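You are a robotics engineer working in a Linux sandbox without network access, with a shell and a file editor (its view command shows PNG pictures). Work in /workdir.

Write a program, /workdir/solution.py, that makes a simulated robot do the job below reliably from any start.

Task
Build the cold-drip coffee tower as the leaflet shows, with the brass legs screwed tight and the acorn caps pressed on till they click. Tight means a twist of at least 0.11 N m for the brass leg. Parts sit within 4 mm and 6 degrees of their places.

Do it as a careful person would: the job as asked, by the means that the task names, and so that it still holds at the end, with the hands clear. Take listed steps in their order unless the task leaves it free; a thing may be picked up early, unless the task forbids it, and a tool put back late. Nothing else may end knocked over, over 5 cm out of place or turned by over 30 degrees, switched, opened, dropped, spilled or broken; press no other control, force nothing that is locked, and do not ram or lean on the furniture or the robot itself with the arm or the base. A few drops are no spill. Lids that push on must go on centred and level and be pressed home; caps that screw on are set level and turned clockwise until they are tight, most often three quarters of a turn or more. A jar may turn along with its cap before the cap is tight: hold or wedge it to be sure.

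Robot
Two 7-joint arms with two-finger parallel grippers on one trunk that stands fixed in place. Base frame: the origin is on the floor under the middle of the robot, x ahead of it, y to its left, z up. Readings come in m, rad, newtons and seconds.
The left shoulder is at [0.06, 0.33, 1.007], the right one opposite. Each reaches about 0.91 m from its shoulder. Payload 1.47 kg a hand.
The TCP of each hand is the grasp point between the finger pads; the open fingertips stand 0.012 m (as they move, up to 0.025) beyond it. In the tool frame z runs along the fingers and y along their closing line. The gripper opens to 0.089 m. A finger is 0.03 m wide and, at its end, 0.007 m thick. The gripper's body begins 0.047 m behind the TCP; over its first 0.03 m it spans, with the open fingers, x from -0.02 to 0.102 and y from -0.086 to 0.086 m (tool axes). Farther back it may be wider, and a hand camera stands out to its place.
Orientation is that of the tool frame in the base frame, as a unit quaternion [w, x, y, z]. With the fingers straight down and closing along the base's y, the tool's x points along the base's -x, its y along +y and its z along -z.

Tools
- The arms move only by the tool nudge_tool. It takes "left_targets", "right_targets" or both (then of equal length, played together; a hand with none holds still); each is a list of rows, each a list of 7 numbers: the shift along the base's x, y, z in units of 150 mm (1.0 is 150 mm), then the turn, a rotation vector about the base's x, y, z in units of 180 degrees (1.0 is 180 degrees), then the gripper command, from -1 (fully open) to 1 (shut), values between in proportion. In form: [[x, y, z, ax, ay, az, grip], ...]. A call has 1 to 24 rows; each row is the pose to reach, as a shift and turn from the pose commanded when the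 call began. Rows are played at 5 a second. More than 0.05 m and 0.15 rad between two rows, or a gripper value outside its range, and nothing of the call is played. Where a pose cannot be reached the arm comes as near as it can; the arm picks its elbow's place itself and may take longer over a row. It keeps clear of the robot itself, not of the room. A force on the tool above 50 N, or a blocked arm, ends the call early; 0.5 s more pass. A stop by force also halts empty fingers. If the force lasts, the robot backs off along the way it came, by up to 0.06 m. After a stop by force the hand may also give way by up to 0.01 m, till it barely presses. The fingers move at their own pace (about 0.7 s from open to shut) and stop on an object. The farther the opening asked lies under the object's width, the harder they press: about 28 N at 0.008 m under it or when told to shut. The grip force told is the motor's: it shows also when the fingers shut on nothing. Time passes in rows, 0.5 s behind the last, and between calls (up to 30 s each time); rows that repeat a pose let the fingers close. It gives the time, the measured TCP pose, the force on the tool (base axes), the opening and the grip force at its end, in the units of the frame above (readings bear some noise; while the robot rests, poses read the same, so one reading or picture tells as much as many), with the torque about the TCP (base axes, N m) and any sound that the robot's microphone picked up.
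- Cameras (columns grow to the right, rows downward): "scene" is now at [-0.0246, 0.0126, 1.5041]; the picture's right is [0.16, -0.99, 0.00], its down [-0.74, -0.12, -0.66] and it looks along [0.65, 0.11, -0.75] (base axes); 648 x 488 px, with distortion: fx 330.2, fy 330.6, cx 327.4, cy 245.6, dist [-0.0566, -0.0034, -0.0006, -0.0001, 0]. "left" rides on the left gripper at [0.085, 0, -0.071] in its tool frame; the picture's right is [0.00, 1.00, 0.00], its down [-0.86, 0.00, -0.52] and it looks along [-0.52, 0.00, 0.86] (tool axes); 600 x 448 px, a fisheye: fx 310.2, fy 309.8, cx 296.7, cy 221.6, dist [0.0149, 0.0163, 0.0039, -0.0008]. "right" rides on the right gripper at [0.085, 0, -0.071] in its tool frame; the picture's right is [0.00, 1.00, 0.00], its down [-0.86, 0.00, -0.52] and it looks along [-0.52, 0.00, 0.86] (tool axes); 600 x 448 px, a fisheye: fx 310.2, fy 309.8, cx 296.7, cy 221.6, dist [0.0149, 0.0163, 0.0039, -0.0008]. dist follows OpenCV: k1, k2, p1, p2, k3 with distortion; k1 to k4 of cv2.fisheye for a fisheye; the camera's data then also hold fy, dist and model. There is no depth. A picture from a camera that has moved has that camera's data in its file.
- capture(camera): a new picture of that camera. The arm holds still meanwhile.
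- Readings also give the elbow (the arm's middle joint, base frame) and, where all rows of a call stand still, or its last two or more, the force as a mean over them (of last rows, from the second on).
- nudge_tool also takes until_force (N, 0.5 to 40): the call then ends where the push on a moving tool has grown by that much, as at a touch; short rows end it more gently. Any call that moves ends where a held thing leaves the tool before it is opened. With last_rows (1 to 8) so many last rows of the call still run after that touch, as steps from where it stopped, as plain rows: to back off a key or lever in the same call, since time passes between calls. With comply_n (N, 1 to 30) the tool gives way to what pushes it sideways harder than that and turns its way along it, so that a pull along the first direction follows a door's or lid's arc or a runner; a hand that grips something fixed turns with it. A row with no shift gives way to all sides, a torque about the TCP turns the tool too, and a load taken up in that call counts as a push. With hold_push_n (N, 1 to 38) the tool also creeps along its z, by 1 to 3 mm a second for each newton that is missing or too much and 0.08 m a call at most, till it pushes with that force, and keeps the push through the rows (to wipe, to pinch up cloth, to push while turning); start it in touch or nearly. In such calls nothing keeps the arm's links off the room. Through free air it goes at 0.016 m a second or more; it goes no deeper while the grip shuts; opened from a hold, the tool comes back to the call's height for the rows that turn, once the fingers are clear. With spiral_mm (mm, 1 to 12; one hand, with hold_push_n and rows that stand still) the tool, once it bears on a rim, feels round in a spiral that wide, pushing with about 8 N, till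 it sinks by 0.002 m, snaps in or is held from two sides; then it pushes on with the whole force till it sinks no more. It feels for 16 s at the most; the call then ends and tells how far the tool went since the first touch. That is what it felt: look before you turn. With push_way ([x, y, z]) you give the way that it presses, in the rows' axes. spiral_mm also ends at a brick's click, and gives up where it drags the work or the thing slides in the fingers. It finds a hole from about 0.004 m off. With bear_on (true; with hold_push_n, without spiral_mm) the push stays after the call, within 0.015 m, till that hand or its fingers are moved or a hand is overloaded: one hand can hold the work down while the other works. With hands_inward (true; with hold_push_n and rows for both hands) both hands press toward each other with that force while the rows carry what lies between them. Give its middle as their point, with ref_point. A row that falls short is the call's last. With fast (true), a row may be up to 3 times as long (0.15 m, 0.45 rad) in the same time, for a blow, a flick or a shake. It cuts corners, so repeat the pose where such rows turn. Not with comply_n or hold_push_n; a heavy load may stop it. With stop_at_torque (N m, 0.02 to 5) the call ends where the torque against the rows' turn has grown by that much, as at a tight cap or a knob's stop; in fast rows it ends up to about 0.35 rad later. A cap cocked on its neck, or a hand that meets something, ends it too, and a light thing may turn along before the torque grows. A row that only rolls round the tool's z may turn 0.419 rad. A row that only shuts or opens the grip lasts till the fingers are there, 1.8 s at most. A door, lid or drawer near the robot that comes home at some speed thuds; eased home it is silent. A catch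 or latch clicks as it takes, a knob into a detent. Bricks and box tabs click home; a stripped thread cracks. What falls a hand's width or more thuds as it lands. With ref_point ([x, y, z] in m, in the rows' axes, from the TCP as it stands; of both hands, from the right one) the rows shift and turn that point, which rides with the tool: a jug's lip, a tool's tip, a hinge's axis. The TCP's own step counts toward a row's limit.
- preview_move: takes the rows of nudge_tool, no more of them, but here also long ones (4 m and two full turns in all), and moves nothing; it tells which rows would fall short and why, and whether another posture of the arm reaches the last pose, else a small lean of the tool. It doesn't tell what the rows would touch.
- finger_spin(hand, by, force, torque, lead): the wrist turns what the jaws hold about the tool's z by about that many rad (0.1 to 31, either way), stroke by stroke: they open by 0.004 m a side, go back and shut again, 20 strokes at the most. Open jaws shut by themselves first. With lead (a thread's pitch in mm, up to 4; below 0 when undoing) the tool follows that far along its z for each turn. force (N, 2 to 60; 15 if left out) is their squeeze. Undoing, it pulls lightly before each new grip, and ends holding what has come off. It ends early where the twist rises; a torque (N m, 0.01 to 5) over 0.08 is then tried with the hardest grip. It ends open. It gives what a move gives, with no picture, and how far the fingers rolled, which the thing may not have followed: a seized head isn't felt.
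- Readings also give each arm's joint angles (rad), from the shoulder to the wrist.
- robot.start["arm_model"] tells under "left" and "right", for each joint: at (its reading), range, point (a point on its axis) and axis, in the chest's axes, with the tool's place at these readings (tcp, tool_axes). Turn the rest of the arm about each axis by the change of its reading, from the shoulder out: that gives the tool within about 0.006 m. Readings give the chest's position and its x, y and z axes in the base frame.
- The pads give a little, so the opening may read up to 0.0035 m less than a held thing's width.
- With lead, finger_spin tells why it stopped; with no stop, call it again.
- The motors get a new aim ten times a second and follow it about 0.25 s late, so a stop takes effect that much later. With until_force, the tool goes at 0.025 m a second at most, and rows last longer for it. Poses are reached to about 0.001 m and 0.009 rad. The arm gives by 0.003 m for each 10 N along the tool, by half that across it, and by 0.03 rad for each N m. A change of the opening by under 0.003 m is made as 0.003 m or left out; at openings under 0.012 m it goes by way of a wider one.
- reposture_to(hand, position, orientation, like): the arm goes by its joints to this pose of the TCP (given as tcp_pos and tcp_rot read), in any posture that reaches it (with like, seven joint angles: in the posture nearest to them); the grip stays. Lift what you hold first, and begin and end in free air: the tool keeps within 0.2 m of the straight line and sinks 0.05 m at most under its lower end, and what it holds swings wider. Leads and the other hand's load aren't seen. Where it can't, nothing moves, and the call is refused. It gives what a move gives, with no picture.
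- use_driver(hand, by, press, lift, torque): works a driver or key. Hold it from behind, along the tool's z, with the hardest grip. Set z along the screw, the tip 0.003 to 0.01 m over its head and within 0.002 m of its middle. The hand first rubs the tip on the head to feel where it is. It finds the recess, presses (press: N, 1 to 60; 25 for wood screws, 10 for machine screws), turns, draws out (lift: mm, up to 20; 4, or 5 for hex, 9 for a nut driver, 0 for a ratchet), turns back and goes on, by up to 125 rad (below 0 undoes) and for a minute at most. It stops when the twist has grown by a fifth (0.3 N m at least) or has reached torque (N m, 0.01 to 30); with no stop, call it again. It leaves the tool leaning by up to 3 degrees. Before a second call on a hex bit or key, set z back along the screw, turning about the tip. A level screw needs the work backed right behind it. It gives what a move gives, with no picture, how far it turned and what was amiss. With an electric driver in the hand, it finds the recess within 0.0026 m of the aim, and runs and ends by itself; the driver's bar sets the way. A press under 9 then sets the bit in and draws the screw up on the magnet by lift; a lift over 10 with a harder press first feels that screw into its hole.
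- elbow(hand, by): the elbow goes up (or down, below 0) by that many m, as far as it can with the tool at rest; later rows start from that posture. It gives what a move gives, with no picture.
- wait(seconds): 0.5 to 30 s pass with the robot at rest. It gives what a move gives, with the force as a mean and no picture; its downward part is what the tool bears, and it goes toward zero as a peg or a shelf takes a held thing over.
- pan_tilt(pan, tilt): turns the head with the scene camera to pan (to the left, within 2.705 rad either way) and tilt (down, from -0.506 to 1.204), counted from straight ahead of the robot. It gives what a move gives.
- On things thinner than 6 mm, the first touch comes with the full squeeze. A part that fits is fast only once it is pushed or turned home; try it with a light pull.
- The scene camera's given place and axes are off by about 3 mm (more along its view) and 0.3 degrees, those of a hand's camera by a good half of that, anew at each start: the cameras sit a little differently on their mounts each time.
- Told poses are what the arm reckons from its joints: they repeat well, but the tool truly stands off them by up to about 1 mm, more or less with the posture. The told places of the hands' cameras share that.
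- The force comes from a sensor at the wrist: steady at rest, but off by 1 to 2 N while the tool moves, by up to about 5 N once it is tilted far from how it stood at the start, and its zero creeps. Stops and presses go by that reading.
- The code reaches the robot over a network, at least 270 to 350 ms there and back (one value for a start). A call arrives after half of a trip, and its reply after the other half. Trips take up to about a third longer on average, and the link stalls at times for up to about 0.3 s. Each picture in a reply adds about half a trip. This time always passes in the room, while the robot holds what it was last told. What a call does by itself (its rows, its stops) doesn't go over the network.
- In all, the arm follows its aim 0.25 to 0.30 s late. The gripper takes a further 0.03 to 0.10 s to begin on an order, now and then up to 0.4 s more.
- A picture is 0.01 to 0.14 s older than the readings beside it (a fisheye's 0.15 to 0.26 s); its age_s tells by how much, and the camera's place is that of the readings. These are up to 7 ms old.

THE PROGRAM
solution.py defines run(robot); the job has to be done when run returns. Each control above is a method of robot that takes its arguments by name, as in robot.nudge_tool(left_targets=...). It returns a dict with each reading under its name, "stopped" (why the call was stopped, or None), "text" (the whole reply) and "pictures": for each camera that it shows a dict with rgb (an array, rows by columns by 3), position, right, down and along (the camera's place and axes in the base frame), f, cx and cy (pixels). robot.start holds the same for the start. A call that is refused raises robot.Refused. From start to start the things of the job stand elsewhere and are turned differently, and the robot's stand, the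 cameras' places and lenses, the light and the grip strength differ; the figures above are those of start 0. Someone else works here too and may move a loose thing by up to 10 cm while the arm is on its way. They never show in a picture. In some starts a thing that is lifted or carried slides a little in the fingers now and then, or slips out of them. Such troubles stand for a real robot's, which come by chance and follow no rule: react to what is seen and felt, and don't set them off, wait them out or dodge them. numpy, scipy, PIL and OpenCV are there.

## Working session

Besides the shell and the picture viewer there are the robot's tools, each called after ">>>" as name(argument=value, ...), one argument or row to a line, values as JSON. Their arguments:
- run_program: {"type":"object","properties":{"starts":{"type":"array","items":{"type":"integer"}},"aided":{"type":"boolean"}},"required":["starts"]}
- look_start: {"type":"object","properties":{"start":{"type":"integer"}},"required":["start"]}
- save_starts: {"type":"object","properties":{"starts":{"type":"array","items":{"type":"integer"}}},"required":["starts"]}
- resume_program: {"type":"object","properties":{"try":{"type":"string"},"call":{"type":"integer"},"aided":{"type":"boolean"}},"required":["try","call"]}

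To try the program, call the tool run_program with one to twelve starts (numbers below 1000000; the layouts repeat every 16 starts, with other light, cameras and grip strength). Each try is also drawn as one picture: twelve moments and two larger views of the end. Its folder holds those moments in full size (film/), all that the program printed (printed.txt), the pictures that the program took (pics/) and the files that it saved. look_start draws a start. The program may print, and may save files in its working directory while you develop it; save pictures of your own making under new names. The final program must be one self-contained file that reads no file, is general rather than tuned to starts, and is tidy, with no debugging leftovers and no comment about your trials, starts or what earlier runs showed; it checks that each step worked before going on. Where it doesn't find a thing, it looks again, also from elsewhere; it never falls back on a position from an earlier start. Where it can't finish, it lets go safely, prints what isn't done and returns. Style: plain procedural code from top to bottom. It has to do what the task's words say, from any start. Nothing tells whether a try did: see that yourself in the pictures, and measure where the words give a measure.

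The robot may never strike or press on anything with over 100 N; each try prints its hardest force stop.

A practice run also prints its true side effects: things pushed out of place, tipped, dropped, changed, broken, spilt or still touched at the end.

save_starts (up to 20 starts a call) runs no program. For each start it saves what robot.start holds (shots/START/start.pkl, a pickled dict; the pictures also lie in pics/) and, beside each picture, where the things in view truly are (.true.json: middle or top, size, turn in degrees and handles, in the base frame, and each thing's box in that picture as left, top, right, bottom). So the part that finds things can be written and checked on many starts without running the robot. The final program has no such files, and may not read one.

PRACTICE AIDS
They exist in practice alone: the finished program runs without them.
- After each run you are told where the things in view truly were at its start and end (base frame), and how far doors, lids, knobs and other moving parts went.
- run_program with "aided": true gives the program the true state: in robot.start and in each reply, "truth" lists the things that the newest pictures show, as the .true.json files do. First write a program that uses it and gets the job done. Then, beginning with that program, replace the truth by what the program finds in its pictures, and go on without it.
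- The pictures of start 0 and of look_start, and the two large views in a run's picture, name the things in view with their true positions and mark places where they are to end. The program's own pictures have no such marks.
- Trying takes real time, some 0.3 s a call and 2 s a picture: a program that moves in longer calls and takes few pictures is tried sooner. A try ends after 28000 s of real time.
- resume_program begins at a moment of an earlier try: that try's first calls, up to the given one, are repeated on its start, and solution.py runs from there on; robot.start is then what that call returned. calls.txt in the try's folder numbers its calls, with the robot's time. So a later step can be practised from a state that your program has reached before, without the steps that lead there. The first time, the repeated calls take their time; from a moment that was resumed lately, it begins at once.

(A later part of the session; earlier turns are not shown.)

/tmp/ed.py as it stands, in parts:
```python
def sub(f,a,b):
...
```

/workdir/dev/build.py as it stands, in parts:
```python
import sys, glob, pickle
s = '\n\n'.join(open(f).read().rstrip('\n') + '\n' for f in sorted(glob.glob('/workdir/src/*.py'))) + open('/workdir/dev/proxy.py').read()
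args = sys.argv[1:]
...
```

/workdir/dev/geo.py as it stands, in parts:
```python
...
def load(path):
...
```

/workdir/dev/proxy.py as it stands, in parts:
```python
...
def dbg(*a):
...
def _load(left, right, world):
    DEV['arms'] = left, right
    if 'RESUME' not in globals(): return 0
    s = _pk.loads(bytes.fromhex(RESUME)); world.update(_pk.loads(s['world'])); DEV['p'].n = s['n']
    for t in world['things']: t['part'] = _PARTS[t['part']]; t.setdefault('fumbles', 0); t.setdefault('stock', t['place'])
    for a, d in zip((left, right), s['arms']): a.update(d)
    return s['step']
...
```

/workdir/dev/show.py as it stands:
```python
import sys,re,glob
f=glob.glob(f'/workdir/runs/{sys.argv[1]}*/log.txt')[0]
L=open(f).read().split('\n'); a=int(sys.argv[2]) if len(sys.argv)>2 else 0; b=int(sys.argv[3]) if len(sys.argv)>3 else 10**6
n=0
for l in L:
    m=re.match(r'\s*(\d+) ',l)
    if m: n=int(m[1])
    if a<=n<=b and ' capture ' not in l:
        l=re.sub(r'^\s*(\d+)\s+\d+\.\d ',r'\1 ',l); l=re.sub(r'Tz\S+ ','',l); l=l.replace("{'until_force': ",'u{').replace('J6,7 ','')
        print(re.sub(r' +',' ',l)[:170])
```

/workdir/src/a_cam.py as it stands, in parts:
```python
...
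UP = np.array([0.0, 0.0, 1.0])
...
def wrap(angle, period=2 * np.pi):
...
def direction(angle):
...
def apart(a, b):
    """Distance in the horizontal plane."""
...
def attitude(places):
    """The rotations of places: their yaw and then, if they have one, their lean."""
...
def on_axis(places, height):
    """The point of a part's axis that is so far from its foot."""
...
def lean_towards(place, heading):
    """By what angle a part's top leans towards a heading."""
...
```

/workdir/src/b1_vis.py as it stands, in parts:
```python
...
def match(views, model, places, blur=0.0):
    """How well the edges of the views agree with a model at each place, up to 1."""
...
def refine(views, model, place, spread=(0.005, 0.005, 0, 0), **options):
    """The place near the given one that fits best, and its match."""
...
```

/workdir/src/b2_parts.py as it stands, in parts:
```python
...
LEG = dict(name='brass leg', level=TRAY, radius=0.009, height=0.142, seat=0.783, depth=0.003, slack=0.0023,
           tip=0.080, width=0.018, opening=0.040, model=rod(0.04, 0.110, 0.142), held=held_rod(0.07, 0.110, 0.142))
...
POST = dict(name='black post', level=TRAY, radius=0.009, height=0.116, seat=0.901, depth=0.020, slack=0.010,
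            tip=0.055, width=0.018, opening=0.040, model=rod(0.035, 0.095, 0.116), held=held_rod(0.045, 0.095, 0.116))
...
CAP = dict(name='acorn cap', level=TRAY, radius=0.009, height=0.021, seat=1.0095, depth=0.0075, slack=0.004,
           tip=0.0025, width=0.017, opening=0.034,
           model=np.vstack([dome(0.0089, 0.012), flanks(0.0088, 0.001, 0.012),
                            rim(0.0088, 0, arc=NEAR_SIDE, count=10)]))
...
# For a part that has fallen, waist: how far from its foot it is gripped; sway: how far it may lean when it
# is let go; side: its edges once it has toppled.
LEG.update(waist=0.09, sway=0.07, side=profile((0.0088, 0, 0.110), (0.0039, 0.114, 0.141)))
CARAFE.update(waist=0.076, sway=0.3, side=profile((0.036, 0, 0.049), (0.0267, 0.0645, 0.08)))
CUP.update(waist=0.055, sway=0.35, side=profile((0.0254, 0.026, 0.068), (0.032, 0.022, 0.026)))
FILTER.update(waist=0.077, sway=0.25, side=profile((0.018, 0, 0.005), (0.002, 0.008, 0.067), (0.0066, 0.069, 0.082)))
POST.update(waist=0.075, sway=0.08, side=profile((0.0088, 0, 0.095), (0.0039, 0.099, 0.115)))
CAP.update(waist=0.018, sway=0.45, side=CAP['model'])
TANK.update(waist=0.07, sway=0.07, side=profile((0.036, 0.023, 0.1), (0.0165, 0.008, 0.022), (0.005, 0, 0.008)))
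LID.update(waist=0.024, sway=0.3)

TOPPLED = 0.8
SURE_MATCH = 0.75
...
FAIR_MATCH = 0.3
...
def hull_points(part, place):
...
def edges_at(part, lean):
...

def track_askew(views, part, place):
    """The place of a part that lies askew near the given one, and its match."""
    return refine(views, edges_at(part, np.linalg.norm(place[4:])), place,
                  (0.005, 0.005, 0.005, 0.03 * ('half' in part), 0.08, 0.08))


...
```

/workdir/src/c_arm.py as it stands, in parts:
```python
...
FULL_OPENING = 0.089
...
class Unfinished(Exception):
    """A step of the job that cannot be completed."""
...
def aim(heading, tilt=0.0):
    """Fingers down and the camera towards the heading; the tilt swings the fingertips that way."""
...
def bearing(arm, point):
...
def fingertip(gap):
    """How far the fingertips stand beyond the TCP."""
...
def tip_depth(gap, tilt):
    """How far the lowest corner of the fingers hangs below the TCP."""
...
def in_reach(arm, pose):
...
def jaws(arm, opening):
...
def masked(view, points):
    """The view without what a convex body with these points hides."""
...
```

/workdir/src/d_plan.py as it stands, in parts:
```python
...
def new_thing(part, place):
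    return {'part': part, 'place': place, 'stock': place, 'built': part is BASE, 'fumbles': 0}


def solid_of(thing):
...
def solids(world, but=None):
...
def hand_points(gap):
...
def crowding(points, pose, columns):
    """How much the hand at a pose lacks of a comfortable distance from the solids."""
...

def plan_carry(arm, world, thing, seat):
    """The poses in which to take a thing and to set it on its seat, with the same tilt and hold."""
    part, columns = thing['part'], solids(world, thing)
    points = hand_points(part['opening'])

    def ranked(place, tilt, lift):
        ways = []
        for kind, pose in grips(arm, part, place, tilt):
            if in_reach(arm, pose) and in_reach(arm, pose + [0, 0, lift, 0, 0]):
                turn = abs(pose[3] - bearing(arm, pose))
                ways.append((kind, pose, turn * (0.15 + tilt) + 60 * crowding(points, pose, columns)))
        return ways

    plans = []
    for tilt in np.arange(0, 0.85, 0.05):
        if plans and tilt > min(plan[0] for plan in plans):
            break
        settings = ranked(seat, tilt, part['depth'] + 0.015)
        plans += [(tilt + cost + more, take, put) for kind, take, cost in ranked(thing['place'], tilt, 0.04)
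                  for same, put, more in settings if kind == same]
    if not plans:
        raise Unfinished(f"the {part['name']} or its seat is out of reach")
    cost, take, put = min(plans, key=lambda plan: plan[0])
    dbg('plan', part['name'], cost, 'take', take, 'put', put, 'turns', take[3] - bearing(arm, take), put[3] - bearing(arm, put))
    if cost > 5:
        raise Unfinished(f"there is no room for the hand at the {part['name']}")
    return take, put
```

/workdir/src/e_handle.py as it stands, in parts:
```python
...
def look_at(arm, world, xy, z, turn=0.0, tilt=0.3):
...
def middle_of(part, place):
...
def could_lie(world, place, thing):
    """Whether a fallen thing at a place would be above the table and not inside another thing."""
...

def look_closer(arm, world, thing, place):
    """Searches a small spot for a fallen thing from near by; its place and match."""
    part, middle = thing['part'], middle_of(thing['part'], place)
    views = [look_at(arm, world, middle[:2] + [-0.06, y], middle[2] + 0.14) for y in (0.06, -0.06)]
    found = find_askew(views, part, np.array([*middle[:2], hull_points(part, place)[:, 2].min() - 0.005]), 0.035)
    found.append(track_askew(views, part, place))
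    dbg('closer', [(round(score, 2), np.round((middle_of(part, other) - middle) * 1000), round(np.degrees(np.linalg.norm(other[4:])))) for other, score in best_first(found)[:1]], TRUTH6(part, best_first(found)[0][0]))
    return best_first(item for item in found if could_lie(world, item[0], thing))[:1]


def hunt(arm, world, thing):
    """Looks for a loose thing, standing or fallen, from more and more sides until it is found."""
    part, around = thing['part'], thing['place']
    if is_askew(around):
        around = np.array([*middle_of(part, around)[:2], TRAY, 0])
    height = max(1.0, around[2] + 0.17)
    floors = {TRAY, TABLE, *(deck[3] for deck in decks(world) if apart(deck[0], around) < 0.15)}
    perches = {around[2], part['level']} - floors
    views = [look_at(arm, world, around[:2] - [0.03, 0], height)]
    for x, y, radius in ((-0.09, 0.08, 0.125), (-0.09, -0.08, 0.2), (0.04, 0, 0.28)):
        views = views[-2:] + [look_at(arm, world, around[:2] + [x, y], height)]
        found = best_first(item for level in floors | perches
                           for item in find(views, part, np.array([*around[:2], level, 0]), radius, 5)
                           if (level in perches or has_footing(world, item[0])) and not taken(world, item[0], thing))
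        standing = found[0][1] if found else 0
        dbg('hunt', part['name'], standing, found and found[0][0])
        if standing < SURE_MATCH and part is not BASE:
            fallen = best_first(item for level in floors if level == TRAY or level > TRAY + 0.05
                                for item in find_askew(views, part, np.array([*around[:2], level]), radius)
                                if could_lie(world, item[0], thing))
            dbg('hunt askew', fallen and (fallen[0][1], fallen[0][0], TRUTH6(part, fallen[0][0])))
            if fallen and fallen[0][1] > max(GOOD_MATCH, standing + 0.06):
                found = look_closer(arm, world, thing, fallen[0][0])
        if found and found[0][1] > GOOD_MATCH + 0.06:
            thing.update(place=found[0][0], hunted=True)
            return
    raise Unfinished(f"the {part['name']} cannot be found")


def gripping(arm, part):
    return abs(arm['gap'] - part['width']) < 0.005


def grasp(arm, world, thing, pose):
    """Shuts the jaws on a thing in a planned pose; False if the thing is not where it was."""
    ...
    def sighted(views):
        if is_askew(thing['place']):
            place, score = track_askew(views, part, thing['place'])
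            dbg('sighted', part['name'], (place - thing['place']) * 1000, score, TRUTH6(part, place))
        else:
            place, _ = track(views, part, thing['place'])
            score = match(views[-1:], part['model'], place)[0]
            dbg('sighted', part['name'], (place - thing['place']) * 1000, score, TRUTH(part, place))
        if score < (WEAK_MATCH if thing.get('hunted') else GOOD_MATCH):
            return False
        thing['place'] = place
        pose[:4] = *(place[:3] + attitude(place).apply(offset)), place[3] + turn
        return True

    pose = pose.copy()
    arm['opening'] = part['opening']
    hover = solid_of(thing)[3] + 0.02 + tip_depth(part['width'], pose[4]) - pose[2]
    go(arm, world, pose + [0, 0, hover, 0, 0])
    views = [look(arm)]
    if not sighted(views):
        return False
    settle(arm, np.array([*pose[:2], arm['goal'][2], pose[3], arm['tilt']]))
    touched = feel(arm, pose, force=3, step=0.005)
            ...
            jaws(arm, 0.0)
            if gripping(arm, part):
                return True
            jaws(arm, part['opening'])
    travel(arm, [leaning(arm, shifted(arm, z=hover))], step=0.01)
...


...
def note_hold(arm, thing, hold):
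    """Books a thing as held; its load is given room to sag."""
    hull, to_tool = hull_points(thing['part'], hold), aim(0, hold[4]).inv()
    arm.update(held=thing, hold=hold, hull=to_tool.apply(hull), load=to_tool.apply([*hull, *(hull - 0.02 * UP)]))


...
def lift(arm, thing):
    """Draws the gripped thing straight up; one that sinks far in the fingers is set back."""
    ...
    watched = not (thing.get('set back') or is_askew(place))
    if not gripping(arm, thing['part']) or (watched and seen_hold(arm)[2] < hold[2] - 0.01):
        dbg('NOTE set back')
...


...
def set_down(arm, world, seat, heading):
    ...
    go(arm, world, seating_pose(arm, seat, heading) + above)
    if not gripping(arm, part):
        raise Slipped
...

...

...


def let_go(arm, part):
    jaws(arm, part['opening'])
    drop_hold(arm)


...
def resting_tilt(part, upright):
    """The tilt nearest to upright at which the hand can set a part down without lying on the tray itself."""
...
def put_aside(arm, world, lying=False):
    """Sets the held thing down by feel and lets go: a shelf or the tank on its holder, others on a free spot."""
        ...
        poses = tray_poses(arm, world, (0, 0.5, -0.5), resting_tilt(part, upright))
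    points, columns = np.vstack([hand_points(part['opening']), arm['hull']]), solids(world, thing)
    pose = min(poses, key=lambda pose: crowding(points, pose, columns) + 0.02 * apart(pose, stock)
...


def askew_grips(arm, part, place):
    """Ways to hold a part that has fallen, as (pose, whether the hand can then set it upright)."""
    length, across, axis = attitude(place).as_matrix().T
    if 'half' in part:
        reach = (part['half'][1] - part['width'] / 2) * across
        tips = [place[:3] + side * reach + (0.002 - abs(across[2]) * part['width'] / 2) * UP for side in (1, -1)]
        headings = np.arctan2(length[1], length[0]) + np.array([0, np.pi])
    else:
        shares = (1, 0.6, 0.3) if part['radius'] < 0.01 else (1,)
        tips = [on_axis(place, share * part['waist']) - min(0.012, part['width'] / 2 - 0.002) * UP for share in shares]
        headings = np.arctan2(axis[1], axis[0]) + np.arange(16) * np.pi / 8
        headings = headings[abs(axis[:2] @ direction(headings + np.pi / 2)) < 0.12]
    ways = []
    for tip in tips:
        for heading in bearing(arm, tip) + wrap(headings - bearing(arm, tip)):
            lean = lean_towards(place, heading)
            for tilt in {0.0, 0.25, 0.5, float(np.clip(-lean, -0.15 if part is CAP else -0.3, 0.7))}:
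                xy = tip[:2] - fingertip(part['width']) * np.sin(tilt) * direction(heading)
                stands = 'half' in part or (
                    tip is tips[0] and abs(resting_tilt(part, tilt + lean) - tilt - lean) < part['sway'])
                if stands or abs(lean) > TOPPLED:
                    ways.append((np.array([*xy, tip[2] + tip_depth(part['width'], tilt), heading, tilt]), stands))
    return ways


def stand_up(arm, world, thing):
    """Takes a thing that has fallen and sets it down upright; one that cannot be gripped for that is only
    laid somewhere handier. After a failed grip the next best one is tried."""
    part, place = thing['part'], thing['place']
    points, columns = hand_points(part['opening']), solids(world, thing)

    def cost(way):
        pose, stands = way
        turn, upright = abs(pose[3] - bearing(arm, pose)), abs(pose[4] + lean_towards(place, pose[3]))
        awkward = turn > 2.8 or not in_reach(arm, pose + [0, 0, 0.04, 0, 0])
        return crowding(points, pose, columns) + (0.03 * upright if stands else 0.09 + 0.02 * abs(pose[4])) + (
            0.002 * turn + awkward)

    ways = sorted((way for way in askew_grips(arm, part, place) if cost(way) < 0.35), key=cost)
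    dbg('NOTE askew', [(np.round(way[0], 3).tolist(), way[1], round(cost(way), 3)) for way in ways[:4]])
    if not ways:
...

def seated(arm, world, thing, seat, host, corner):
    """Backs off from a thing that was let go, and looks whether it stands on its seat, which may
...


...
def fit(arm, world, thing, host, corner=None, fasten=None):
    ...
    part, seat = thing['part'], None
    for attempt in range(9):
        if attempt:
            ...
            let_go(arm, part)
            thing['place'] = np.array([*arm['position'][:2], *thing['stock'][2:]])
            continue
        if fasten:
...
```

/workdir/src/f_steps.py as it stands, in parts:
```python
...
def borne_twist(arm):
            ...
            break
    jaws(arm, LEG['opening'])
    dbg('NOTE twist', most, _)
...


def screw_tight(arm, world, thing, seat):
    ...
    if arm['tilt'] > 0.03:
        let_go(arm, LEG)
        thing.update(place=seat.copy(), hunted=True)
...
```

```bash
cd /workdir && python3 - <<'EOF'
import pickle, numpy as np
M=pickle.load(open('runs/039_start6/meta.pkl','rb'))
last=None
for i,m in enumerate(M):
    if 318<m['n']<470:
        s=[(np.round(np.array(t['centre'])*1000).astype(int).tolist(),t['tilt']) for t in m['truth'] if t['name'] in('black post',)]
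        if s!=last: print(i,m['n'],m['cam'],s)
        last=s
EOF
grep -n "thud" runs/039_start6/log.txt | cut -c1-200; python3 dev/show.py 039_start6 318 329 | cut -c1-170;  python3 dev/show.py 039_start6 346 363 | cut -c1-170; grep -n -A40 "dropped black post" runs/039_start1/log.txt | grep -v capture | cut -c1-190 | tail -22
```

```text
88 322 right [([479, -214, 819], 0), ([514, -84, 959], 0), ([510, 66, 959], 0), ([586, -21, 959], 0)]
93 336 right [([478, -214, 859], 0), ([514, -84, 959], 0), ([510, 66, 959], 0), ([586, -21, 959], 0)]
94 338 right [([438, 4, 1014], 0), ([514, -84, 959], 0), ([510, 66, 959], 0), ([586, -21, 959], 0)]
95 347 right [([434, 1, 959], 0), ([513, -83, 959], 0), ([504, 67, 959], 0), ([584, -18, 959], 0)]
106 385 left [([347, -84, 9], 90), ([513, -87, 962], 3), ([461, -57, 916], 100), ([587, -275, 770], 90)]
118 427 left [([347, -84, 9], 90), ([513, -80, 960], 4), ([168, -26, 100], 31), ([587, -275, 770], 90)]
126 453 left [([347, -84, 9], 90), ([514, -84, 959], 0), ([168, -26, 100], 31), ([587, -275, 770], 90)]
558: 381 1154.7 l 604.4 217.2 847.7 F[-0.2, 0.5, -1.1] Tz-0.03 gap48.0 J6,7 [0.9, 0.1]   ['heard: thud, thud, thud, thud']
616: 424 1248.1 l 479.7 -37.0 1020.2 F[-0.4, 1.0, 0.5] Tz-0.02 gap47.1 J6,7 [1.3, -0.1] {'until_force': 4} row 12 (left hand): TOUCH ['heard: thud']
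318 r 514.0 -83.9 996.1 F[1.3, 0.2, -1.7] gap17.7 [1.2, 0.4] u{4} 
319 r 514.0 -83.9 981.0 F[1.4, 0.0, -0.9] gap17.7 [1.2, 0.4] u{4} row 11 (right hand): TOUCH 
 > over seat [0.6 0.1 0.9]
320 r 513.9 -83.9 980.9 F[0.3, -0.1, -1.3] gap40.3 [1.2, 0.4] 
321 r 513.9 -84.1 1061.7 F[0.2, -0.4, -1.3] gap40.3 [1.4, 0.4] 
 > seated black post [ 0.1 -0.1 0. 0. ] 0.7322 TRUE-est 0.4 -0.0 z0.0 tilt 0
 > ===== ost1 call 322
 > plan black post 0.03 take [ 0.479 -0.214 0.841 0.2701 0. ] put [0.4381 0.004 0.981 0.5236 0. ] turns 0 -0.2
323 r 455.3 -41.8 1019.6 F[0.3, -0.2, -1.5] gap40.3 [1.3, 0.1] 
 > tower wide-hole shelf [0.2 0.6 0. 4.9] 0.5214 TRUE-est -0.5 -0.7 z0.0 tilt 0 yaw 0.2
325 r 416.6 -8.4 981.9 F[0.4, -0.1, -1.3] gap40.3 [1.1, 0.2] 
327 r 478.1 -213.9 922.2 F[0.3, -0.2, -1.4] gap40.3 [1.0, -0.0] 
 > sighted black post [-0.3 -0. 0. 0. ] 0.6844 TRUE-est 0.4 0.0 z0.0 tilt 0
329 r 478.1 -213.9 922.2 F[0.3, 0.0, -1.6] gap40.3 [1.0, -0.0] 
346 r 430.2 -1.4 1062.4 F[0.3, -0.2, -1.5] gap40.3 [1.3, 0.2] 
 > seated black post [-3.8 -4.1 0. 0. ] 0.7697 TRUE-est -0.5 0.4 z0.0 tilt 0
 > tower wide-hole shelf [-2.6 -0.2 0. 35.4] 0.4644 TRUE-est -0.9 -0.5 z0.0 tilt 0 yaw 0.2
 > NOTE resighted [ -0.7887 -0.8854 0. -35.4035]
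348 r 400.3 -420.3 1100.0 F[0.0, -0.3, -1.4] gap40.3 [1.5, 0.1] 
 > ===== lay_narrow_shelf call 348
 > plan narrow-hole shelf 0.2562 take [ 0.6141 0.3502 0.803 -1.5656 0. ] put [ 0.4795 -0.0366 1.02 -0.8239 0. ] turns -1.602 -0.1058
349 l 465.3 39.4 1053.9 F[0.0, 0.4, -0.3] gap61.1 [1.4, -0.2] 
 > tower wide-hole shelf [-0.1 0.7 0. 1.2] 0.532 TRUE-est -0.8 -1.3 z0.0 tilt 0 yaw 0.1
351 l 614.2 350.1 834.1 F[-0.3, 0.1, -0.4] gap61.1 [0.8, -1.6] 
 > sighted narrow-hole shelf [-0.3 -0.3 0. 0.2] 0.8592 TRUE-est 0.8 -0.1 z0.0 tilt 0 yaw -0.3
353 l 614.1 350.1 834.1 F[-0.2, 0.1, -0.3] gap61.1 [0.8, -1.6] 
354 l 613.3 349.4 803.5 F[-0.1, 0.3, -0.1] gap61.1 [0.8, -1.6] u{3} 
355 l 613.4 349.4 803.8 F[-0.1, 0.2, 0.0] gap61.1 [0.8, -1.6] 
 > sighted narrow-hole shelf [-0. 0.2 0. 0.2] 0.8242 TRUE-est 0.8 -0.3 z0.0 tilt 0 yaw -0.3
357 l 613.7 350.3 802.6 F[-0.2, 0.2, -0.4] gap61.1 [0.8, -1.6] 
358 l 613.7 350.2 802.7 F[-0.5, -0.1, -0.4] gap47.1 [0.8, -1.6] 
359 l 613.3 349.7 843.1 F[-0.1, 0.1, -1.7] gap47.1 [0.9, -1.6] 
 > hold narrow-hole shelf [ 0. -0.1 0.5 -2.7 -1.3] 0.7541 [ 0. -0.1 0.5 -2.8 -1.9] 0.7539 TRUE-est 0.8 0.4 z-0.9 tilt 0 yaw -0.2
361 l 527.7 101.5 1076.1 F[0.1, 0.6, -1.7] gap47.1 [1.4, -0.6] 
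362 l 524.8 93.6 1075.7 F[-0.3, 0.2, -0.1] gap55.5 [1.4, -0.6] 
 > NOTE dropped narrow-hole shelf 0.6 [0.5248 0.0936 1.0757]
 > SLIPPED
363 l 524.8 93.6 1075.7 F[-0.3, 0.2, -0.3] gap60.5 [1.4, -0.6] 
592- 408 1227.0 r 640.4 -166.6 1115.3 F[-0.4, -0.2, 0.1] Tz0.01 gap39.7 J6,7 [1.2, 0.0]   
594-     > closer [(0.35, array([31., -4., 15.]), 21)] TRUE-est -97.6 27.7 -176.6 tilt 0 est 21
595- 410 1237.6 r 543.6 -156.3 999.4 F[-0.2, -0.4, 0.2] Tz0.02 gap39.7 J6,7 [0.8, -0.0]   
597-     > hunt black post 0.5699 [ 0.6346 -0.0831  0.755   0.    ]
598-     > hunt askew (0.5994856331524838, array([0.4092, 0.0126, 0.928 , 0.    , 1.0117, 0.6166]), 'TRUE-est 121.8 139.2 9.2 tilt 0 est 68')
599-     > plan black post 0.7944 take [ 0.6346 -0.0831  0.835  -1.1942  0.    ] put [ 0.631  -0.0274  0.981   0.4873  0.    ] turns -1.6 0
600- 412 1272.3 r 635.0 -83.3 939.5 F[-0.4, -0.4, 0.2] Tz0.0 gap39.7 J6,7 [1.2, 1.6]   
602-     > sighted black post [-0.3 -0.4  0.   0. ] 0.5771 TRUE-est -0.3 0.5 z0.0 tilt 0
603- 414 1274.2 r 634.2 -83.4 939.5 F[-0.3, -0.5, 0.3] Tz0.0 gap39.7 J6,7 [1.2, 1.6]   
604- 415 1279.4 r 634.3 -83.7 839.7 F[-0.1, 0.0, 1.0] Tz-0.01 gap39.7 J6,7 [1.0, 1.6] {'until_force': 3} row 21 (right hand): TOUCH 
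605- 416 1282.0 r 634.4 -83.8 920.5 F[-0.4, -0.4, 0.1] Tz0.0 gap39.7 J6,7 [1.2, 1.6]   
606- 417 1286.3 r 604.4 -83.7 1000.1 F[-0.4, -0.3, 0.1] Tz0.01 gap39.7 J6,7 [0.8, 0.0]   
608- 419 1289.2 r 544.5 -3.3 1000.2 F[-0.4, -0.4, 0.1] Tz0.01 gap39.7 J6,7 [0.8, 0.1]   
610-     > hunt black post 0.4695 [ 0.6348 -0.0828  0.755   0.    ]
611-     > hunt askew (0.7841091221514706, array([ 0.5544, -0.2223,  0.7519,  0.    , -0.3188,  0.0511]), 'TRUE-est 2.7 24.1 12.1 tilt 0 est 18')
612- 421 1322.3 r 497.1 -143.7 946.7 F[-0.3, -0.3, 0.0] Tz0.01 gap39.7 J6,7 [0.6, -0.0]   
614- 423 1325.4 r 497.2 -263.8 947.1 F[-0.4, -0.3, 0.1] Tz0.01 gap39.7 J6,7 [0.6, -0.0]   
616-     > closer [(0.74, array([ 3., 24., 11.]), 1)] TRUE-est -0.7 -0.2 0.9 tilt 0 est 1
617- 425 1336.8 r 544.6 -163.4 999.7 F[-0.3, -0.5, 0.1] Tz0.02 gap39.7 J6,7 [0.8, -0.0]   
619-     > hunt black post 0.5434 [ 0.6349 -0.083   0.755   0.    ]
620-     > hunt askew (0.6257499203813622, array([0.5586, 0.1096, 0.8656, 0.    , 0.039 , 0.0176]), 'TRUE-est -0.6 -1.3 35.5 tilt 0 est 2')
621- 427 1371.3 r 499.4 167.5 1063.4 F[-0.2, -0.5, 0.0] Tz0.01 gap39.7 J6,7 [1.1, 0.1]   
```

```bash
cd /workdir && python3 - <<'EOF'
import glob,re
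seen=set()
n_runs=0
for f in sorted(glob.glob('runs/*/log.txt')):
    r=f.split('/')[1]; sec=''
    L=open(f).read().split('\n')
    for i,l in enumerate(L):
        if '=====' in l: sec=l.split()[2]
        if 'left the tool' in l and not any('NOTE dropped' in x for x in L[i+1:i+2]):
            key=(r.split('_')[1],sec)
            if key in seen: continue
            seen.add(key)
            print(r,sec,' '.join(l.split()[3:6]), 'built' if 'is built' in open(f.replace('log.txt','printed.txt')).read() else '')
EOF
ls runs | wc -l; head -5 runs/035_start85/calls.txt; grep -c . runs/035_start85/calls.txt
```

```text
019_start16 set_lid 668.2 -169.0 844.8 built
019_start22 set_lid 680.2 -280.1 836.7 built
021_start17 leg4 575.1 60.7 926.6 
022_start34 set_carafe 529.0 -218.3 886.5 
022_start34 cap1 513.4 -86.6 829.1 
022_start45 set_carafe 537.0 -117.2 965.6 built
022_start45 set_filter 585.5 -92.0 890.6 built
034_start76 set_tank 708.3 -361.3 890.4 built
034_start77 leg2 643.8 272.2 931.2 built
034_start88 leg1 730.1 213.5 933.3 built
038_start12 leg1 708.9 -361.1 891.0 
039_start4 leg4 639.7 82.8 926.1 
039_start4 set_tank 767.2 -199.4 947.2 
039_start6 lay_narrow_shelf 610.6 301.4 847.6 
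119
1 3.8 s nudge_tool
2 7.4 s nudge_tool
3 11.4 s nudge_tool
4 15.1 s nudge_tool
5 16.5 s pan_tilt
436
```

```bash
cd /workdir && cat src/a_cam.py src/b1_vis.py
```

```text
"""Builds the cold-drip coffee tower of the leaflet with both arms.

Lengths are in metres and angles in radians, in the robot's base frame. The
place of a part is [x, y, z of its foot, yaw]. That of a part which has fallen
askew goes on with its lean, the x and y of a rotation vector.
"""
import cv2
import numpy as np
from scipy.spatial.transform import Rotation

UP = np.array([0.0, 0.0, 1.0])


# ---------------------------------------------------------------- geometry

def wrap(angle, period=2 * np.pi):
    return (angle + period / 2) % period - period / 2


def direction(angle):
    return np.array([np.cos(angle), np.sin(angle)])


def turned(xy, angle):
    c, s = np.cos(angle), np.sin(angle)
    return np.array([c * xy[0] - s * xy[1], s * xy[0] + c * xy[1]])


def apart(a, b):
    """Distance in the horizontal plane."""
    return float(np.hypot(a[0] - b[0], a[1] - b[1]))


def box_points(low, high, spacing):
    lines = [np.linspace(a, b, 2 + int((b - a) / spacing)) for a, b in zip(low, high)]
    return np.stack(np.meshgrid(*lines), -1).reshape(-1, 3)


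def attitude(places):
    """The rotations of places: their yaw and then, if they have one, their lean."""
    lean = np.zeros((*places.shape[:-1], 3))
    lean[..., :places.shape[-1] - 4] = places[..., 4:]
    return Rotation.from_rotvec(lean) * Rotation.from_rotvec(places[..., 3:4] * UP)


def is_askew(place):
    return len(place) > 4


def on_axis(places, height):
    """The point of a part's axis that is so far from its foot."""
    return places[..., :3] + attitude(places).apply(height * UP)


def lean_towards(place, heading):
    """By what angle a part's top leans towards a heading."""
    axis = attitude(place).apply(UP)
    return float(np.arctan2(axis[:2] @ direction(heading), axis[2]))


def project(view, points):
    """Pixels at which a view shows points of the base frame."""
    q = (points - view['position']) @ view['axes'].T
    k = view['dist']
    if view['model'] == 'fisheye':
        r = np.hypot(q[..., 0], q[..., 1]) + 1e-9
        t = np.arctan2(r, q[..., 2])
        t2 = np.minimum(t * t, 2.5)
        s = t * (1 + t2 * (k[0] + t2 * (k[1] + t2 * (k[2] + t2 * k[3])))) / r
        x, y = q[..., 0] * s, q[..., 1] * s
    else:
        depth = np.maximum(q[..., 2], 1e-3)
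        a, b = q[..., 0] / depth, q[..., 1] / depth
        r2 = np.minimum(a * a + b * b, 3.0)
        s = 1 + r2 * (k[0] + r2 * (k[1] + r2 * k[4]))
        x = a * s + 2 * k[2] * a * b + k[3] * (r2 + 2 * a * a)
        y = b * s + k[2] * (r2 + 2 * b * b) + 2 * k[3] * a * b
    return np.stack([view['f'] * x + view['cx'], view['fy'] * y + view['cy']], -1)


def sample(image, pixels):
    """Bilinear values of an image at an array of pixels; zero outside it."""
    flat = pixels.reshape(-1, 2).astype(np.float32)
    grid = np.pad(flat, ((0, -len(flat) % 1024), (0, 0))).reshape(-1, 1024, 2)
    values = cv2.remap(image, grid, None, cv2.INTER_LINEAR)
    values = values.reshape(-1, *image.shape[2:])[:len(flat)]
    return values.reshape(*pixels.shape[:-1], *image.shape[2:])


def remounted(view, error):
    """The view with its camera shifted and turned, in its own axes, from where it was told to be."""
    position, axes = view['told']
    return {**view, 'position': position + error[:3] @ axes,
            'axes': Rotation.from_rotvec(error[3:]).as_matrix().T @ axes}

# ------------------------------------------------------------- edge models
# A model is an array of short edge pieces, each a pair of points
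# (x, y, z, u, v, w): x, y, z in the part's own axes, and an offset from there
# that faces the camera: u level towards it, v level across, w up in the picture.

def pieces(points):
    points = np.asarray(points, float)
    return np.stack([points[:-1], points[1:]], 1)


def rim(radius, z, at=(0, 0), arc=(-180, 180), count=None):
    """A level circle; the arc is counted in degrees from the side nearest the camera."""
    count = count or int(np.clip(radius * 1300, 12, 48) * (arc[1] - arc[0]) / 360)
    return pieces([[*at, z, radius * np.cos(a), radius * np.sin(a), 0]
                   for a in np.radians(np.linspace(*arc, count + 1))])


def flanks(radius, low, high, at=(0, 0)):
    """Both outlines of an upright cylinder."""
    heights = np.linspace(low, high, max(3, int((high - low) / 0.006) + 1))
    return np.vstack([pieces([[*at, z, 0, v, 0] for z in heights]) for v in (-radius, radius)])


def dome(radius, z):
    """The upper outline of a ball."""
    return pieces([[0, 0, z, 0, radius * np.cos(a), radius * np.sin(a)]
                   for a in np.linspace(0, np.pi, 13)])


def oblong(half_x, half_y, z, count=14):
    corners = np.array([[1, 1], [-1, 1], [-1, -1], [1, -1], [1, 1]]) * [half_x, half_y]
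    return np.vstack([pieces([[*(a + (b - a) * t), z, 0, 0, 0] for t in np.linspace(0.03, 0.97, count + 1)])
                      for a, b in zip(corners[:-1], corners[1:])])


def placed(model, at, z):
    return model + [at[0], at[1], z, 0, 0, 0]


def outline(view, model, places):
    """Middles and unit normals, in the picture, of a model's pieces at each of the places."""
    places = np.atleast_2d(places)
    axes = attitude(places).as_matrix()
    eye = ((view['position'] - places[:, None, :3]) @ axes)[:, None]
    x, y, z, u, v, w = np.moveaxis(model, -1, 0)
    dx, dy, dz = eye[..., 0] - x, eye[..., 1] - y, eye[..., 2] - z
    level = np.hypot(dx, dy) + 1e-9
    dx, dy, far = dx / level, dy / level, np.hypot(level, dz)
    u = u - w * dz / far
    points = np.stack([x + u * dx - v * dy, y + u * dy + v * dx, z + w * level / far], -1)
    points = points.reshape(len(places), -1, 3) @ axes.transpose(0, 2, 1) + places[:, None, :3]
    pixels = project(view, points).reshape(len(places), -1, 2, 2)
    along = pixels[:, :, 1] - pixels[:, :, 0]
    along /= np.linalg.norm(along, axis=-1, keepdims=True) + 1e-9
    return pixels.mean(2), np.stack([-along[..., 1], along[..., 0]], -1)


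# ------------------------------------------------------------------ seeing

FAINT = 0.3


def prepare(picture, clear=None):
    """A picture with its colour gradients and a field of edge directions."""
    image = np.sqrt(picture['rgb'].astype(np.float32) + 8)
    image = cv2.GaussianBlur(image * (11 / np.percentile(image, 70)), (0, 0), 0.7)
    gx = cv2.Sobel(image, cv2.CV_32F, 1, 0, scale=1 / 8)
    gy = cv2.Sobel(image, cv2.CV_32F, 0, 1, scale=1 / 8)
    xx, yy, xy = (gx * gx).sum(2), (gy * gy).sum(2), (gx * gy).sum(2)
    if clear is None:
        clear = np.ones(xx.shape, np.float32)
    field = np.dstack([xx - yy, 2 * xy]) * (clear / (xx + yy + FAINT ** 2))[..., None]
    axes = np.array([picture['right'], picture['down'], picture['along']])
    return {**picture, 'axes': axes, 'told': (np.array(picture['position']), axes),
            'gx': gx, 'gy': gy, 'field': field, 'clear': clear}


def match(views, model, places, blur=0.0):
    """How well the edges of the views agree with a model at each place, up to 1."""
    places = np.atleast_2d(places)
    total, seen = np.zeros(len(places)), np.zeros(len(places))
    for view in views:
        field = cv2.GaussianBlur(view['field'], (0, 0), blur) if blur else view['field']
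        image = np.dstack([field, view['clear']])
        for i in range(0, len(places), 2000):
            middle, n = outline(view, model, places[i:i + 2000])
            f = sample(image, middle)
            total[i:i + 2000] += (f[..., 0] * (n[..., 0] ** 2 - n[..., 1] ** 2)
                                  + f[..., 1] * 2 * n[..., 0] * n[..., 1]).sum(1)
            seen[i:i + 2000] += f[..., 2].sum(1)
    return total / np.maximum(seen, 0.55 * len(model) * len(views) ** 0.5)


def nearest_edges(view, model, place, reach):
    """For each piece, the edge pixel that lies across from it, its normal and a weight."""
    middle, normal = (a[0] for a in outline(view, model, place))
    steps = np.arange(-reach, reach + 0.01, 0.25)
    pixels = middle[:, None] + steps[None, :, None] * normal[:, None]
    gx, gy = sample(view['gx'], pixels), sample(view['gy'], pixels)
    nx, ny = normal[:, 0, None, None], normal[:, 1, None, None]
    across = np.linalg.norm(gx * nx + gy * ny, axis=-1)
    along = np.linalg.norm(gy * nx - gx * ny, axis=-1)
    smooth = cv2.GaussianBlur(across, (9, 1), 1.6, borderType=cv2.BORDER_REPLICATE)
    inner = smooth[:, 1:-1]
    peak = (inner > smooth[:, :-2]) & (inner >= smooth[:, 2:]) & (across > 1.5 * along)[:, 1:-1]
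    merit = peak * np.sqrt(inner) * np.exp(-0.7 * (steps[1:-1] / reach) ** 2)
    rows, best = np.arange(len(model)), merit.argmax(1) + 1
    before, top, after = (smooth[rows, best + k] for k in (-1, 0, 1))
    offset = steps[best] + 0.125 * np.clip((after - before) / (2 * top - before - after + 1e-9), -1, 1)
    weight = (merit.max(1) > 0) * top ** 2 / (top ** 2 + FAINT ** 2) * (sample(view['clear'], middle) > 0.99)
    return middle + offset[:, None] * normal, normal, weight


def fit_edges(scene, start, spread, reaches=(4, 2.5, 1.5)):
    """Fits parameters to edges. scene(parameters) lists (view, model, place); spread is their prior."""
    start, spread = np.array(start, float), np.array(spread, float)
    free = np.eye(len(start))[spread > 0] * spread
    steps = np.zeros(len(free))

    def middles(trial):
        return np.vstack([outline(*item)[0][0] for item in scene(start + trial @ free)])

    for reach in reaches:
        edges = [nearest_edges(*item, reach) for item in scene(start + steps @ free)]
        points, normals, weights = (np.concatenate(column) for column in zip(*edges))
        here = middles(steps)
        gaps = ((points - here) * normals).sum(1)
        slopes = np.stack([((middles(steps + 0.01 * unit) - here) * normals).sum(1) * 100
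                           for unit in np.eye(len(free))], 1)
        change, trust = np.zeros(len(free)), weights
        for _ in range(8):
            change = np.linalg.solve((slopes.T * trust) @ slopes + 0.25 * np.eye(len(free)),
                                     (slopes.T * trust) @ gaps - 0.25 * steps)
            trust = weights / (1 + ((gaps - slopes @ change) / (0.3 * reach)) ** 2)
        steps = steps + change
    return start + steps @ free


def refine(views, model, place, spread=(0.005, 0.005, 0, 0), **options):
    """The place near the given one that fits best, and its match."""
    place = fit_edges(lambda p: [(view, model, p) for view in views], place, spread, **options)
    return place, float(match(views, model, place)[0])


def best_first(found):
    return sorted(found, key=lambda item: -item[1])


def grid_around(place, radius, step):
    line = np.arange(-int(radius / step), int(radius / step) + 1) * step
    x, y = np.meshgrid(line, line)
    inside = x * x + y * y <= radius * radius * 1.01
    return np.asarray(place, float) + np.stack([x[inside], y[inside], 0 * x[inside], 0 * x[inside]], 1)


def search(views, model, around, radius, count=1, spacing=0.012):
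    """The best places of a model within a radius, as (place, match), best first."""
    distance = min(np.linalg.norm(view['position'] - around[:3] - model[..., 2].mean() * UP) for view in views)
    step = np.clip(distance / 110, 0.001, 0.004)
    places = grid_around(around, radius, step)
    scores = match(views, model, places, blur=1.3)
    found = []
    for _ in range(count + 3):
        best = places[scores.argmax()]
        scores[np.hypot(*(places - best)[:, :2].T) < spacing] = -1
        near = grid_around(best, 1.5 * step, step / 3)
        found.append(refine(views, model, near[match(views, model, near).argmax()], reaches=(2, 1.5)))
        if scores.max() < 0:
            break
    kept = []
    for place, score in best_first(found):
        if all(apart(place, other) > spacing for other, _ in kept):
            kept.append((place, score))
    return kept[:count]
```

```bash
cd /workdir && nproc; python3 dev/show.py 039_start2 84 98 | cut -c1-140; python3 - <<'EOF'
import pickle, numpy as np
for s in (2,4,0):
    S=pickle.load(open(f'/workdir/runs/039_start{s}/saves.pkl','rb'))
    w=pickle.loads(S['screw_legs']['world'])
    print(s,[np.round(t,3).tolist() for t in w['trays']])
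M=pickle.load(open('/workdir/runs/039_start2/meta.pkl','rb'))
for i,m in enumerate(M):
    if 70<m['n']<110: print(i,m['n'],[(np.round(np.array(t['centre'])*1000).astype(int).tolist(),t['tilt']) for t in m['truth'] if t['name']=='brass leg' and (t['tilt'] or t['centre'][1]>0.4)])
print({t['name'] for m in M for t in m['truth']})
EOF
ls runs/039_start2/pics | head -3; cat /tmp/mont.py
```

```text
2
84 l 443.2 265.9 822.8 F[0.3, -0.1, -0.1] gap39.6 [0.4, 1.8] 
85 l 443.8 266.6 784.1 F[0.3, 0.0, -0.2] gap39.6 [0.3, 1.6] u{3} 
86 l 443.7 266.8 784.1 F[0.2, 0.0, -0.3] gap39.6 [0.3, 1.6] 
 > sighted brass leg [ 0.3 -0.2 -0.1 0. -0.3 -3.6] 0.6202 TRUE-est -0.3 1.6 1.3 tilt 90 est 91
88 l 443.8 265.6 784.2 F[0.1, 0.0, -0.1] gap39.6 [0.3, 1.6] 
89 l 443.7 265.7 784.1 F[0.0, 0.2, -0.1] gap18.0 [0.3, 1.6] 
90 l 443.3 266.6 823.5 F[0.2, 0.1, -1.3] gap18.0 [0.4, 1.8] 
 > NOTE aside [0.5717 0.5595 0.867 0.2996 1.27 ] [0.5312 0.3003 0.761 0. ] 0.001024 291
91 l 510.7 420.3 994.6 F[-0.3, -0.1, -0.9] gap18.0 [1.0, 1.6] 
92 l 571.5 559.5 901.7 F[-0.3, -0.2, -0.5] gap18.0 [-1.4, 1.1] 
93 l 571.7 558.6 878.7 F[-0.5, -0.4, -0.4] gap18.0 [-1.4, 1.1] u{3} 
94 l 572.0 559.3 851.7 F[0.0, -0.1, -0.2] gap18.0 [-1.5, 1.1] u{3} 
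 > NOTE down [ 0.3449 -0.192 -15.2701]
95 l 572.1 559.3 851.8 F[-0.3, 0.0, 0.4] gap40.0 [-1.5, 1.1] 
96 l 571.1 560.0 1100.4 F[-0.4, -0.3, 0.7] gap40.0 [-1.2, 1.4] 
97 l 480.2 449.6 1149.8 F[-0.3, -0.5, 0.6] gap40.4 [-1.3, 1.6] 
98 l 399.7 419.4 1099.4 F[-0.2, 0.2, -0.2] gap40.0 [1.5, 0.2] {'position': [0.4, 0.42, 1.1], 'like': [0.295, -0.476, -0.419, 2.066, -0.183, 
2 [[[0.451, 0.526], [0.486, 0.261], [0.822, 0.306], [0.786, 0.57]], [[0.475, -0.275], [0.818, -0.284], [0.825, -0.016], [0.482, -0.007]]]
4 [[[0.519, 0.288], [0.857, 0.273], [0.869, 0.542], [0.531, 0.558]], [[0.524, -0.09], [0.543, -0.357], [0.884, -0.332], [0.865, -0.066]]]
0 [[[0.411, 0.315], [0.748, 0.258], [0.793, 0.524], [0.456, 0.582]], [[0.403, -0.129], [0.471, -0.394], [0.806, -0.308], [0.738, -0.043]]]
24 74 [([459, 246, 764], 90)]
25 76 [([459, 246, 764], 90)]
26 78 [([459, 246, 764], 90)]
27 80 [([459, 246, 764], 90)]
28 83 [([459, 246, 764], 90)]
29 87 [([459, 246, 764], 90)]
30 101 [([600, 567, 826], 0)]
31 103 [([600, 567, 826], 0)]
32 105 [([600, 567, 826], 0)]
33 109 [([600, 567, 826], 0)]
{'brass leg', 'narrow-hole shelf', 'drip tank', 'drip tank lid', 'grounds cup', 'wide-hole shelf', 'cold brew carafe', 'black post', 'coffee tower base', 'stem filter'}
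000_left.json
000_left.png
000_right.json
import sys, glob, cv2, numpy as np
folder=sys.argv[1]; nums=sys.argv[2:]
ims=[]
for n in nums:
    f=glob.glob(f'/workdir/runs/{folder}/pics/{int(n):03d}_*.png')[0]
    im=cv2.imread(f); im=cv2.resize(im,(600,448)); cv2.putText(im,n,(10,30),0,1,(0,255,255),2); ims.append(im)
while len(ims)%3: ims.append(0*ims[0])
cv2.imwrite('/workdir/v/a.png',np.vstack([np.hstack(ims[i:i+3]) for i in range(0,len(ims),3)]))
```

```bash
cd /workdir && cp -r src /tmp/src_v7 && cat > /tmp/e1.py <<'EOF'
exec(open('/tmp/ed.py').read())
E='src/e_handle.py'; F='src/f_steps.py'; D='src/d_plan.py'; B='src/b2_parts.py'; C='src/c_arm.py'
sub(E,"hull_points(thing['part'], hold), aim(0, hold[4]).inv()","hull_points(thing['part'], hold[:4]), aim(0, hold[4]).inv()")
# hunting
sub(E,'''def look_closer(arm, world, thing, place):
    """Searches a small spot for a fallen thing from near by; its place and match."""
    part, middle = thing['part'], middle_of(thing['part'], place)
    views = [look_at(arm, world, middle[:2] + [-0.06, y], middle[2] + 0.14) for y in (0.06, -0.06)]
''','''def look_past_rods(arm, world, thing, xy, z):
    """A view in which to seek a thing, without the other legs and posts, which could be taken for it."""
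    view = look_at(arm, world, xy, z)
    for other in world['things']:
        if other is not thing and (other['part'] is LEG or other['part'] is POST) and apart(other['place'], xy) < 0.35:
            view = masked(view, hull_points({**other['part'], 'radius': 0.011}, other['place']))
    return view


def look_closer(arm, world, thing, place, score):
    """Searches the spot where a thing seems to have fallen from near by; a list of its place and match."""
    part, middle = thing['part'], middle_of(thing['part'], place)
    views = [look_past_rods(arm, world, thing, middle[:2] + [-0.06, y], middle[2] + 0.14) for y in (0.06, -0.06)]
''')
sub(E,'''    return best_first(item for item in found if could_lie(world, item[0], thing))[:1]
''','''    return [(other, max(near, score) if near > FAIR_MATCH and apart(middle_of(part, other), middle) < 0.006 else near)
            for other, near in best_first(item for item in found if could_lie(world, item[0], thing))[:1]]
''')
sub(E,"views = [look_at(arm, world, around[:2] - [0.03, 0], height)]","views = [look_past_rods(arm, world, thing, around[:2] - [0.03, 0], height)]")
sub(E,"views = views[-2:] + [look_at(arm, world, around[:2] + [x, y], height)]","views = views[-2:] + [look_past_rods(arm, world, thing, around[:2] + [x, y], height)]")
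sub(E,"found = look_closer(arm, world, thing, fallen[0][0])","found = best_first(found + look_closer(arm, world, thing, *fallen[0]))")
# grips of several widths
sub(E,'''def gripping(arm, part):
    return abs(arm['gap'] - part['width']) < 0.005
''','''def opening_for(part, width):
    return min(FULL_OPENING, part['opening'] + width - part['width'])


def choose_grip(arm, part, width):
    """Books the width at which a part is to be held; the jaws open for it with the next move."""
    arm.update(width=width, wide=opening_for(part, width), opening=opening_for(part, width))


def gripping(arm):
    return abs(arm['gap'] - arm['width']) < 0.005
''')
sub(E,"place, score = track_askew(views, part, thing['place'])","place, score = track_askew(views, part, thing['place'], doubt=0.3)")
sub(E,'''    arm['opening'] = part['opening']
    hover = solid_of(thing)[3] + 0.02 + tip_depth(part['width'], pose[4]) - pose[2]''','''    hover = solid_of(thing)[3] + 0.02 + tip_depth(arm['width'], pose[4]) - pose[2]''')
sub(E,'''    if not sighted(views):
        return False
''','''    thing['tried'].append(pose)
    if not sighted(views):
        return False
''')
sub(E,'''            if gripping(arm, part):
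                return True
            jaws(arm, part['opening'])''','''            if gripping(arm):
                thing['tried'].clear()
                return True
            jaws(arm, arm['wide'])''')
sub(E,"not gripping(arm, thing['part'])","not gripping(arm)")
sub(E,"if not gripping(arm, part):","if not gripping(arm):")
sub(E,'''def let_go(arm, part):
    jaws(arm, part['opening'])''','''def let_go(arm):
    jaws(arm, arm['wide'])''')
sub(E,"np.vstack([hand_points(part['opening']), arm['hull']])","np.vstack([hand_points(arm['wide']), arm['hull']])")
s=open(E).read().replace("let_go(arm, part)","let_go(arm)"); open(E,'w').write(s)
sub(F,"let_go(arm, LEG)","let_go(arm)")
sub(F,"jaws(arm, LEG['opening'])","jaws(arm, arm['wide'])")
s=open(E).read()
a=s.index("def askew_grips"); b=s.index("def seated")
s=s[:a]+'''def askew_grips(arm, part, place):
    """Ways to hold a part that has fallen, as (pose, width, whether the hand can then set it upright)."""
    length, across, axis = attitude(place).as_matrix().T
    if 'half' in part:
        reach, rise = (part['half'][1] - part['width'] / 2) * across, 0.002 - abs(across[2]) * part['width'] / 2
        spots = [(place[:3] + side * reach + rise * UP, part['width'], True) for side in (1, -1)]
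        headings = np.arctan2(length[1], length[0]) + np.array([0, np.pi])
    else:
        spots = [(on_axis(place, height) - min(0.012, width / 2 - 0.002) * UP, width, height == part['waist'])
                 for height, width in [(part['waist'], part['width']), *part.get('lower', ())]]
        headings = np.arctan2(axis[1], axis[0]) + np.arange(16) * np.pi / 8
        headings = headings[abs(axis[:2] @ direction(headings + np.pi / 2)) < 0.12]
    ways = []
    for tip, width, high in spots:
        for heading in bearing(arm, tip) + wrap(headings - bearing(arm, tip)):
            lean = lean_towards(place, heading)
            for tilt in {0.0, 0.25, 0.5, float(np.clip(-lean, -0.15 if part is CAP else -0.3, 0.7))}:
                xy = tip[:2] - fingertip(width) * np.sin(tilt) * direction(heading)
                stands = high and abs(resting_tilt(part, tilt + lean) - tilt - lean) < part['sway']
                if stands or abs(lean) > TOPPLED:
                    ways.append((np.array([*xy, tip[2] + tip_depth(width, tilt), heading, tilt]), width, stands))
    return ways


def stand_up(arm, world, thing):
    """Takes a thing that has fallen and sets it down upright; one that cannot be gripped for that is only
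    laid somewhere handier."""
    part, place, columns = thing['part'], thing['place'], solids(world, thing)

    def cost(way):
        pose, width, stands = way
        turn, upright = abs(pose[3] - bearing(arm, pose)), abs(pose[4] + lean_towards(place, pose[3]))
        awkward = turn > 2.8 or not in_reach(arm, pose + [0, 0, 0.04, 0, 0])
        return (crowding(hand_points(opening_for(part, width)), pose, columns) + 0.04 * failures(thing, pose)
                + (0.03 * upright if stands else 0.09 + 0.02 * abs(pose[4])) + 0.002 * turn + awkward)

    ways = sorted((way for way in askew_grips(arm, part, place) if cost(way) < 0.5), key=cost)
    dbg('NOTE askew', [(np.round(way[0], 3).tolist(), *way[1:], round(float(cost(way)), 3)) for way in ways[:2]])
    if not ways:
        raise Unfinished(f"the fallen {part['name']} cannot be gripped")
    pose, width, stands = ways[0]
    choose_grip(arm, part, width)
    if grasp(arm, world, thing, pose):
        lift(arm, thing)
        put_aside(arm, world, lying=not stands)


'''+s[b:]
open(E,'w').write(s)
sub(E,"range(9):","range(12):")
sub(E,"        arm['opening'] = part['opening']\n        try:","        choose_grip(arm, part, part['width'])\n        try:")
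sub(E,'''            thing['place'] = np.array([*arm['position'][:2], *thing['stock'][2:]])
''','''            thing['place'], seat = np.array([*arm['position'][:2], *thing['stock'][2:]]), None
''')
sub(D,"'fumbles': 0}","'tried': []}")
sub(D,'''def plan_carry(''','''def failures(thing, pose):
    """How often a grip much like this one has failed on a thing."""
    return sum(apart(pose, other) < 0.015 and np.abs(pose - other)[3:].max() < 0.22 for other in thing['tried'])


def plan_carry(''')
sub(D,"ways.append((kind, pose, turn * (0.15 + tilt) + 60 * crowding(points, pose, columns)))",
"""ways.append((kind, pose, turn * (0.15 + tilt) + 60 * crowding(points, pose, columns)
                             + 0.4 * failures(thing, pose)))""")
sub(B,'''def track_askew(views, part, place):
    """The place of a part that lies askew near the given one, and its match."""
    return refine(views, edges_at(part, np.linalg.norm(place[4:])), place,
                  (0.005, 0.005, 0.005, 0.03 * ('half' in part), 0.08, 0.08))''','''def track_askew(views, part, place, doubt=1.0):
    """The place of a part that lies askew near the given one, and its match."""
    return refine(views, edges_at(part, np.linalg.norm(place[4:])), place,
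                  doubt * np.array([0.005, 0.005, 0.005, 0.03 * ('half' in part), 0.08, 0.08]))''')
sub(B,'''# is let go; side: its edges once it has toppled.''','''# is let go; lower: the heights and widths of other grips; side: its edges once it has toppled.''')
sub(B,"LEG.update(waist=0.09, sway=0.07, side","LEG.update(waist=0.09, sway=0.07, lower=((0.055, 0.018), (0.02, 0.018)),\n           side")
sub(B,"CARAFE.update(waist=0.076, sway=0.3, side","CARAFE.update(waist=0.076, sway=0.3, lower=((0.025, 0.072),), side")
sub(B,"FILTER.update(waist=0.077, sway=0.25, side","FILTER.update(waist=0.077, sway=0.25, lower=((0.0025, 0.036),),\n              side")
sub(B,"POST.update(waist=0.075, sway=0.08, side","POST.update(waist=0.075, sway=0.08, lower=((0.045, 0.018), (0.015, 0.018)),\n            side")
sub(B,"TANK.update(waist=0.07, sway=0.07, side","TANK.update(waist=0.07, sway=0.07, lower=((0.04, 0.072),),\n            side")
sub(B,"LID.update(waist=0.024, sway=0.3)","LID.update(waist=0.024, sway=0.3)\nWIDE.update(sway=0.6)\nNARROW.update(sway=0.6)")
sub('dev/proxy.py',"t.setdefault('fumbles', 0)","t.setdefault('tried', [])")
EOF
python3 /tmp/e1.py && grep -n "part\['opening'\]\|LEG\['opening'\]" src/*.py; python3 dev/final.py
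```

```text
1549 linesTraceback (most recent call last):
  File "/tmp/e1.py", line 3, in <module>
    sub(E,"hull_points(thing['part'], hold), aim(0, hold[4]).inv()","hull_points(thing['part'], hold[:4]), aim(0, hold[4]).inv()")
    ~~~^^^^^^^^^^^^^^^^^^^^^^^^^^^^^^^^^^^^^^^^^^^^^^^^^^^^^^^^^^^^^^^^^^^^^^^^^^^^^^^^^^^^^^^^^^^^^^^^^^^^^^^^^^^^^^^^^^^^^^^^^^^
  File "<string>", line 2, in sub
FileNotFoundError: [Errno 2] No such file or directory: '/workdir/src/src/e_handle.py'
```

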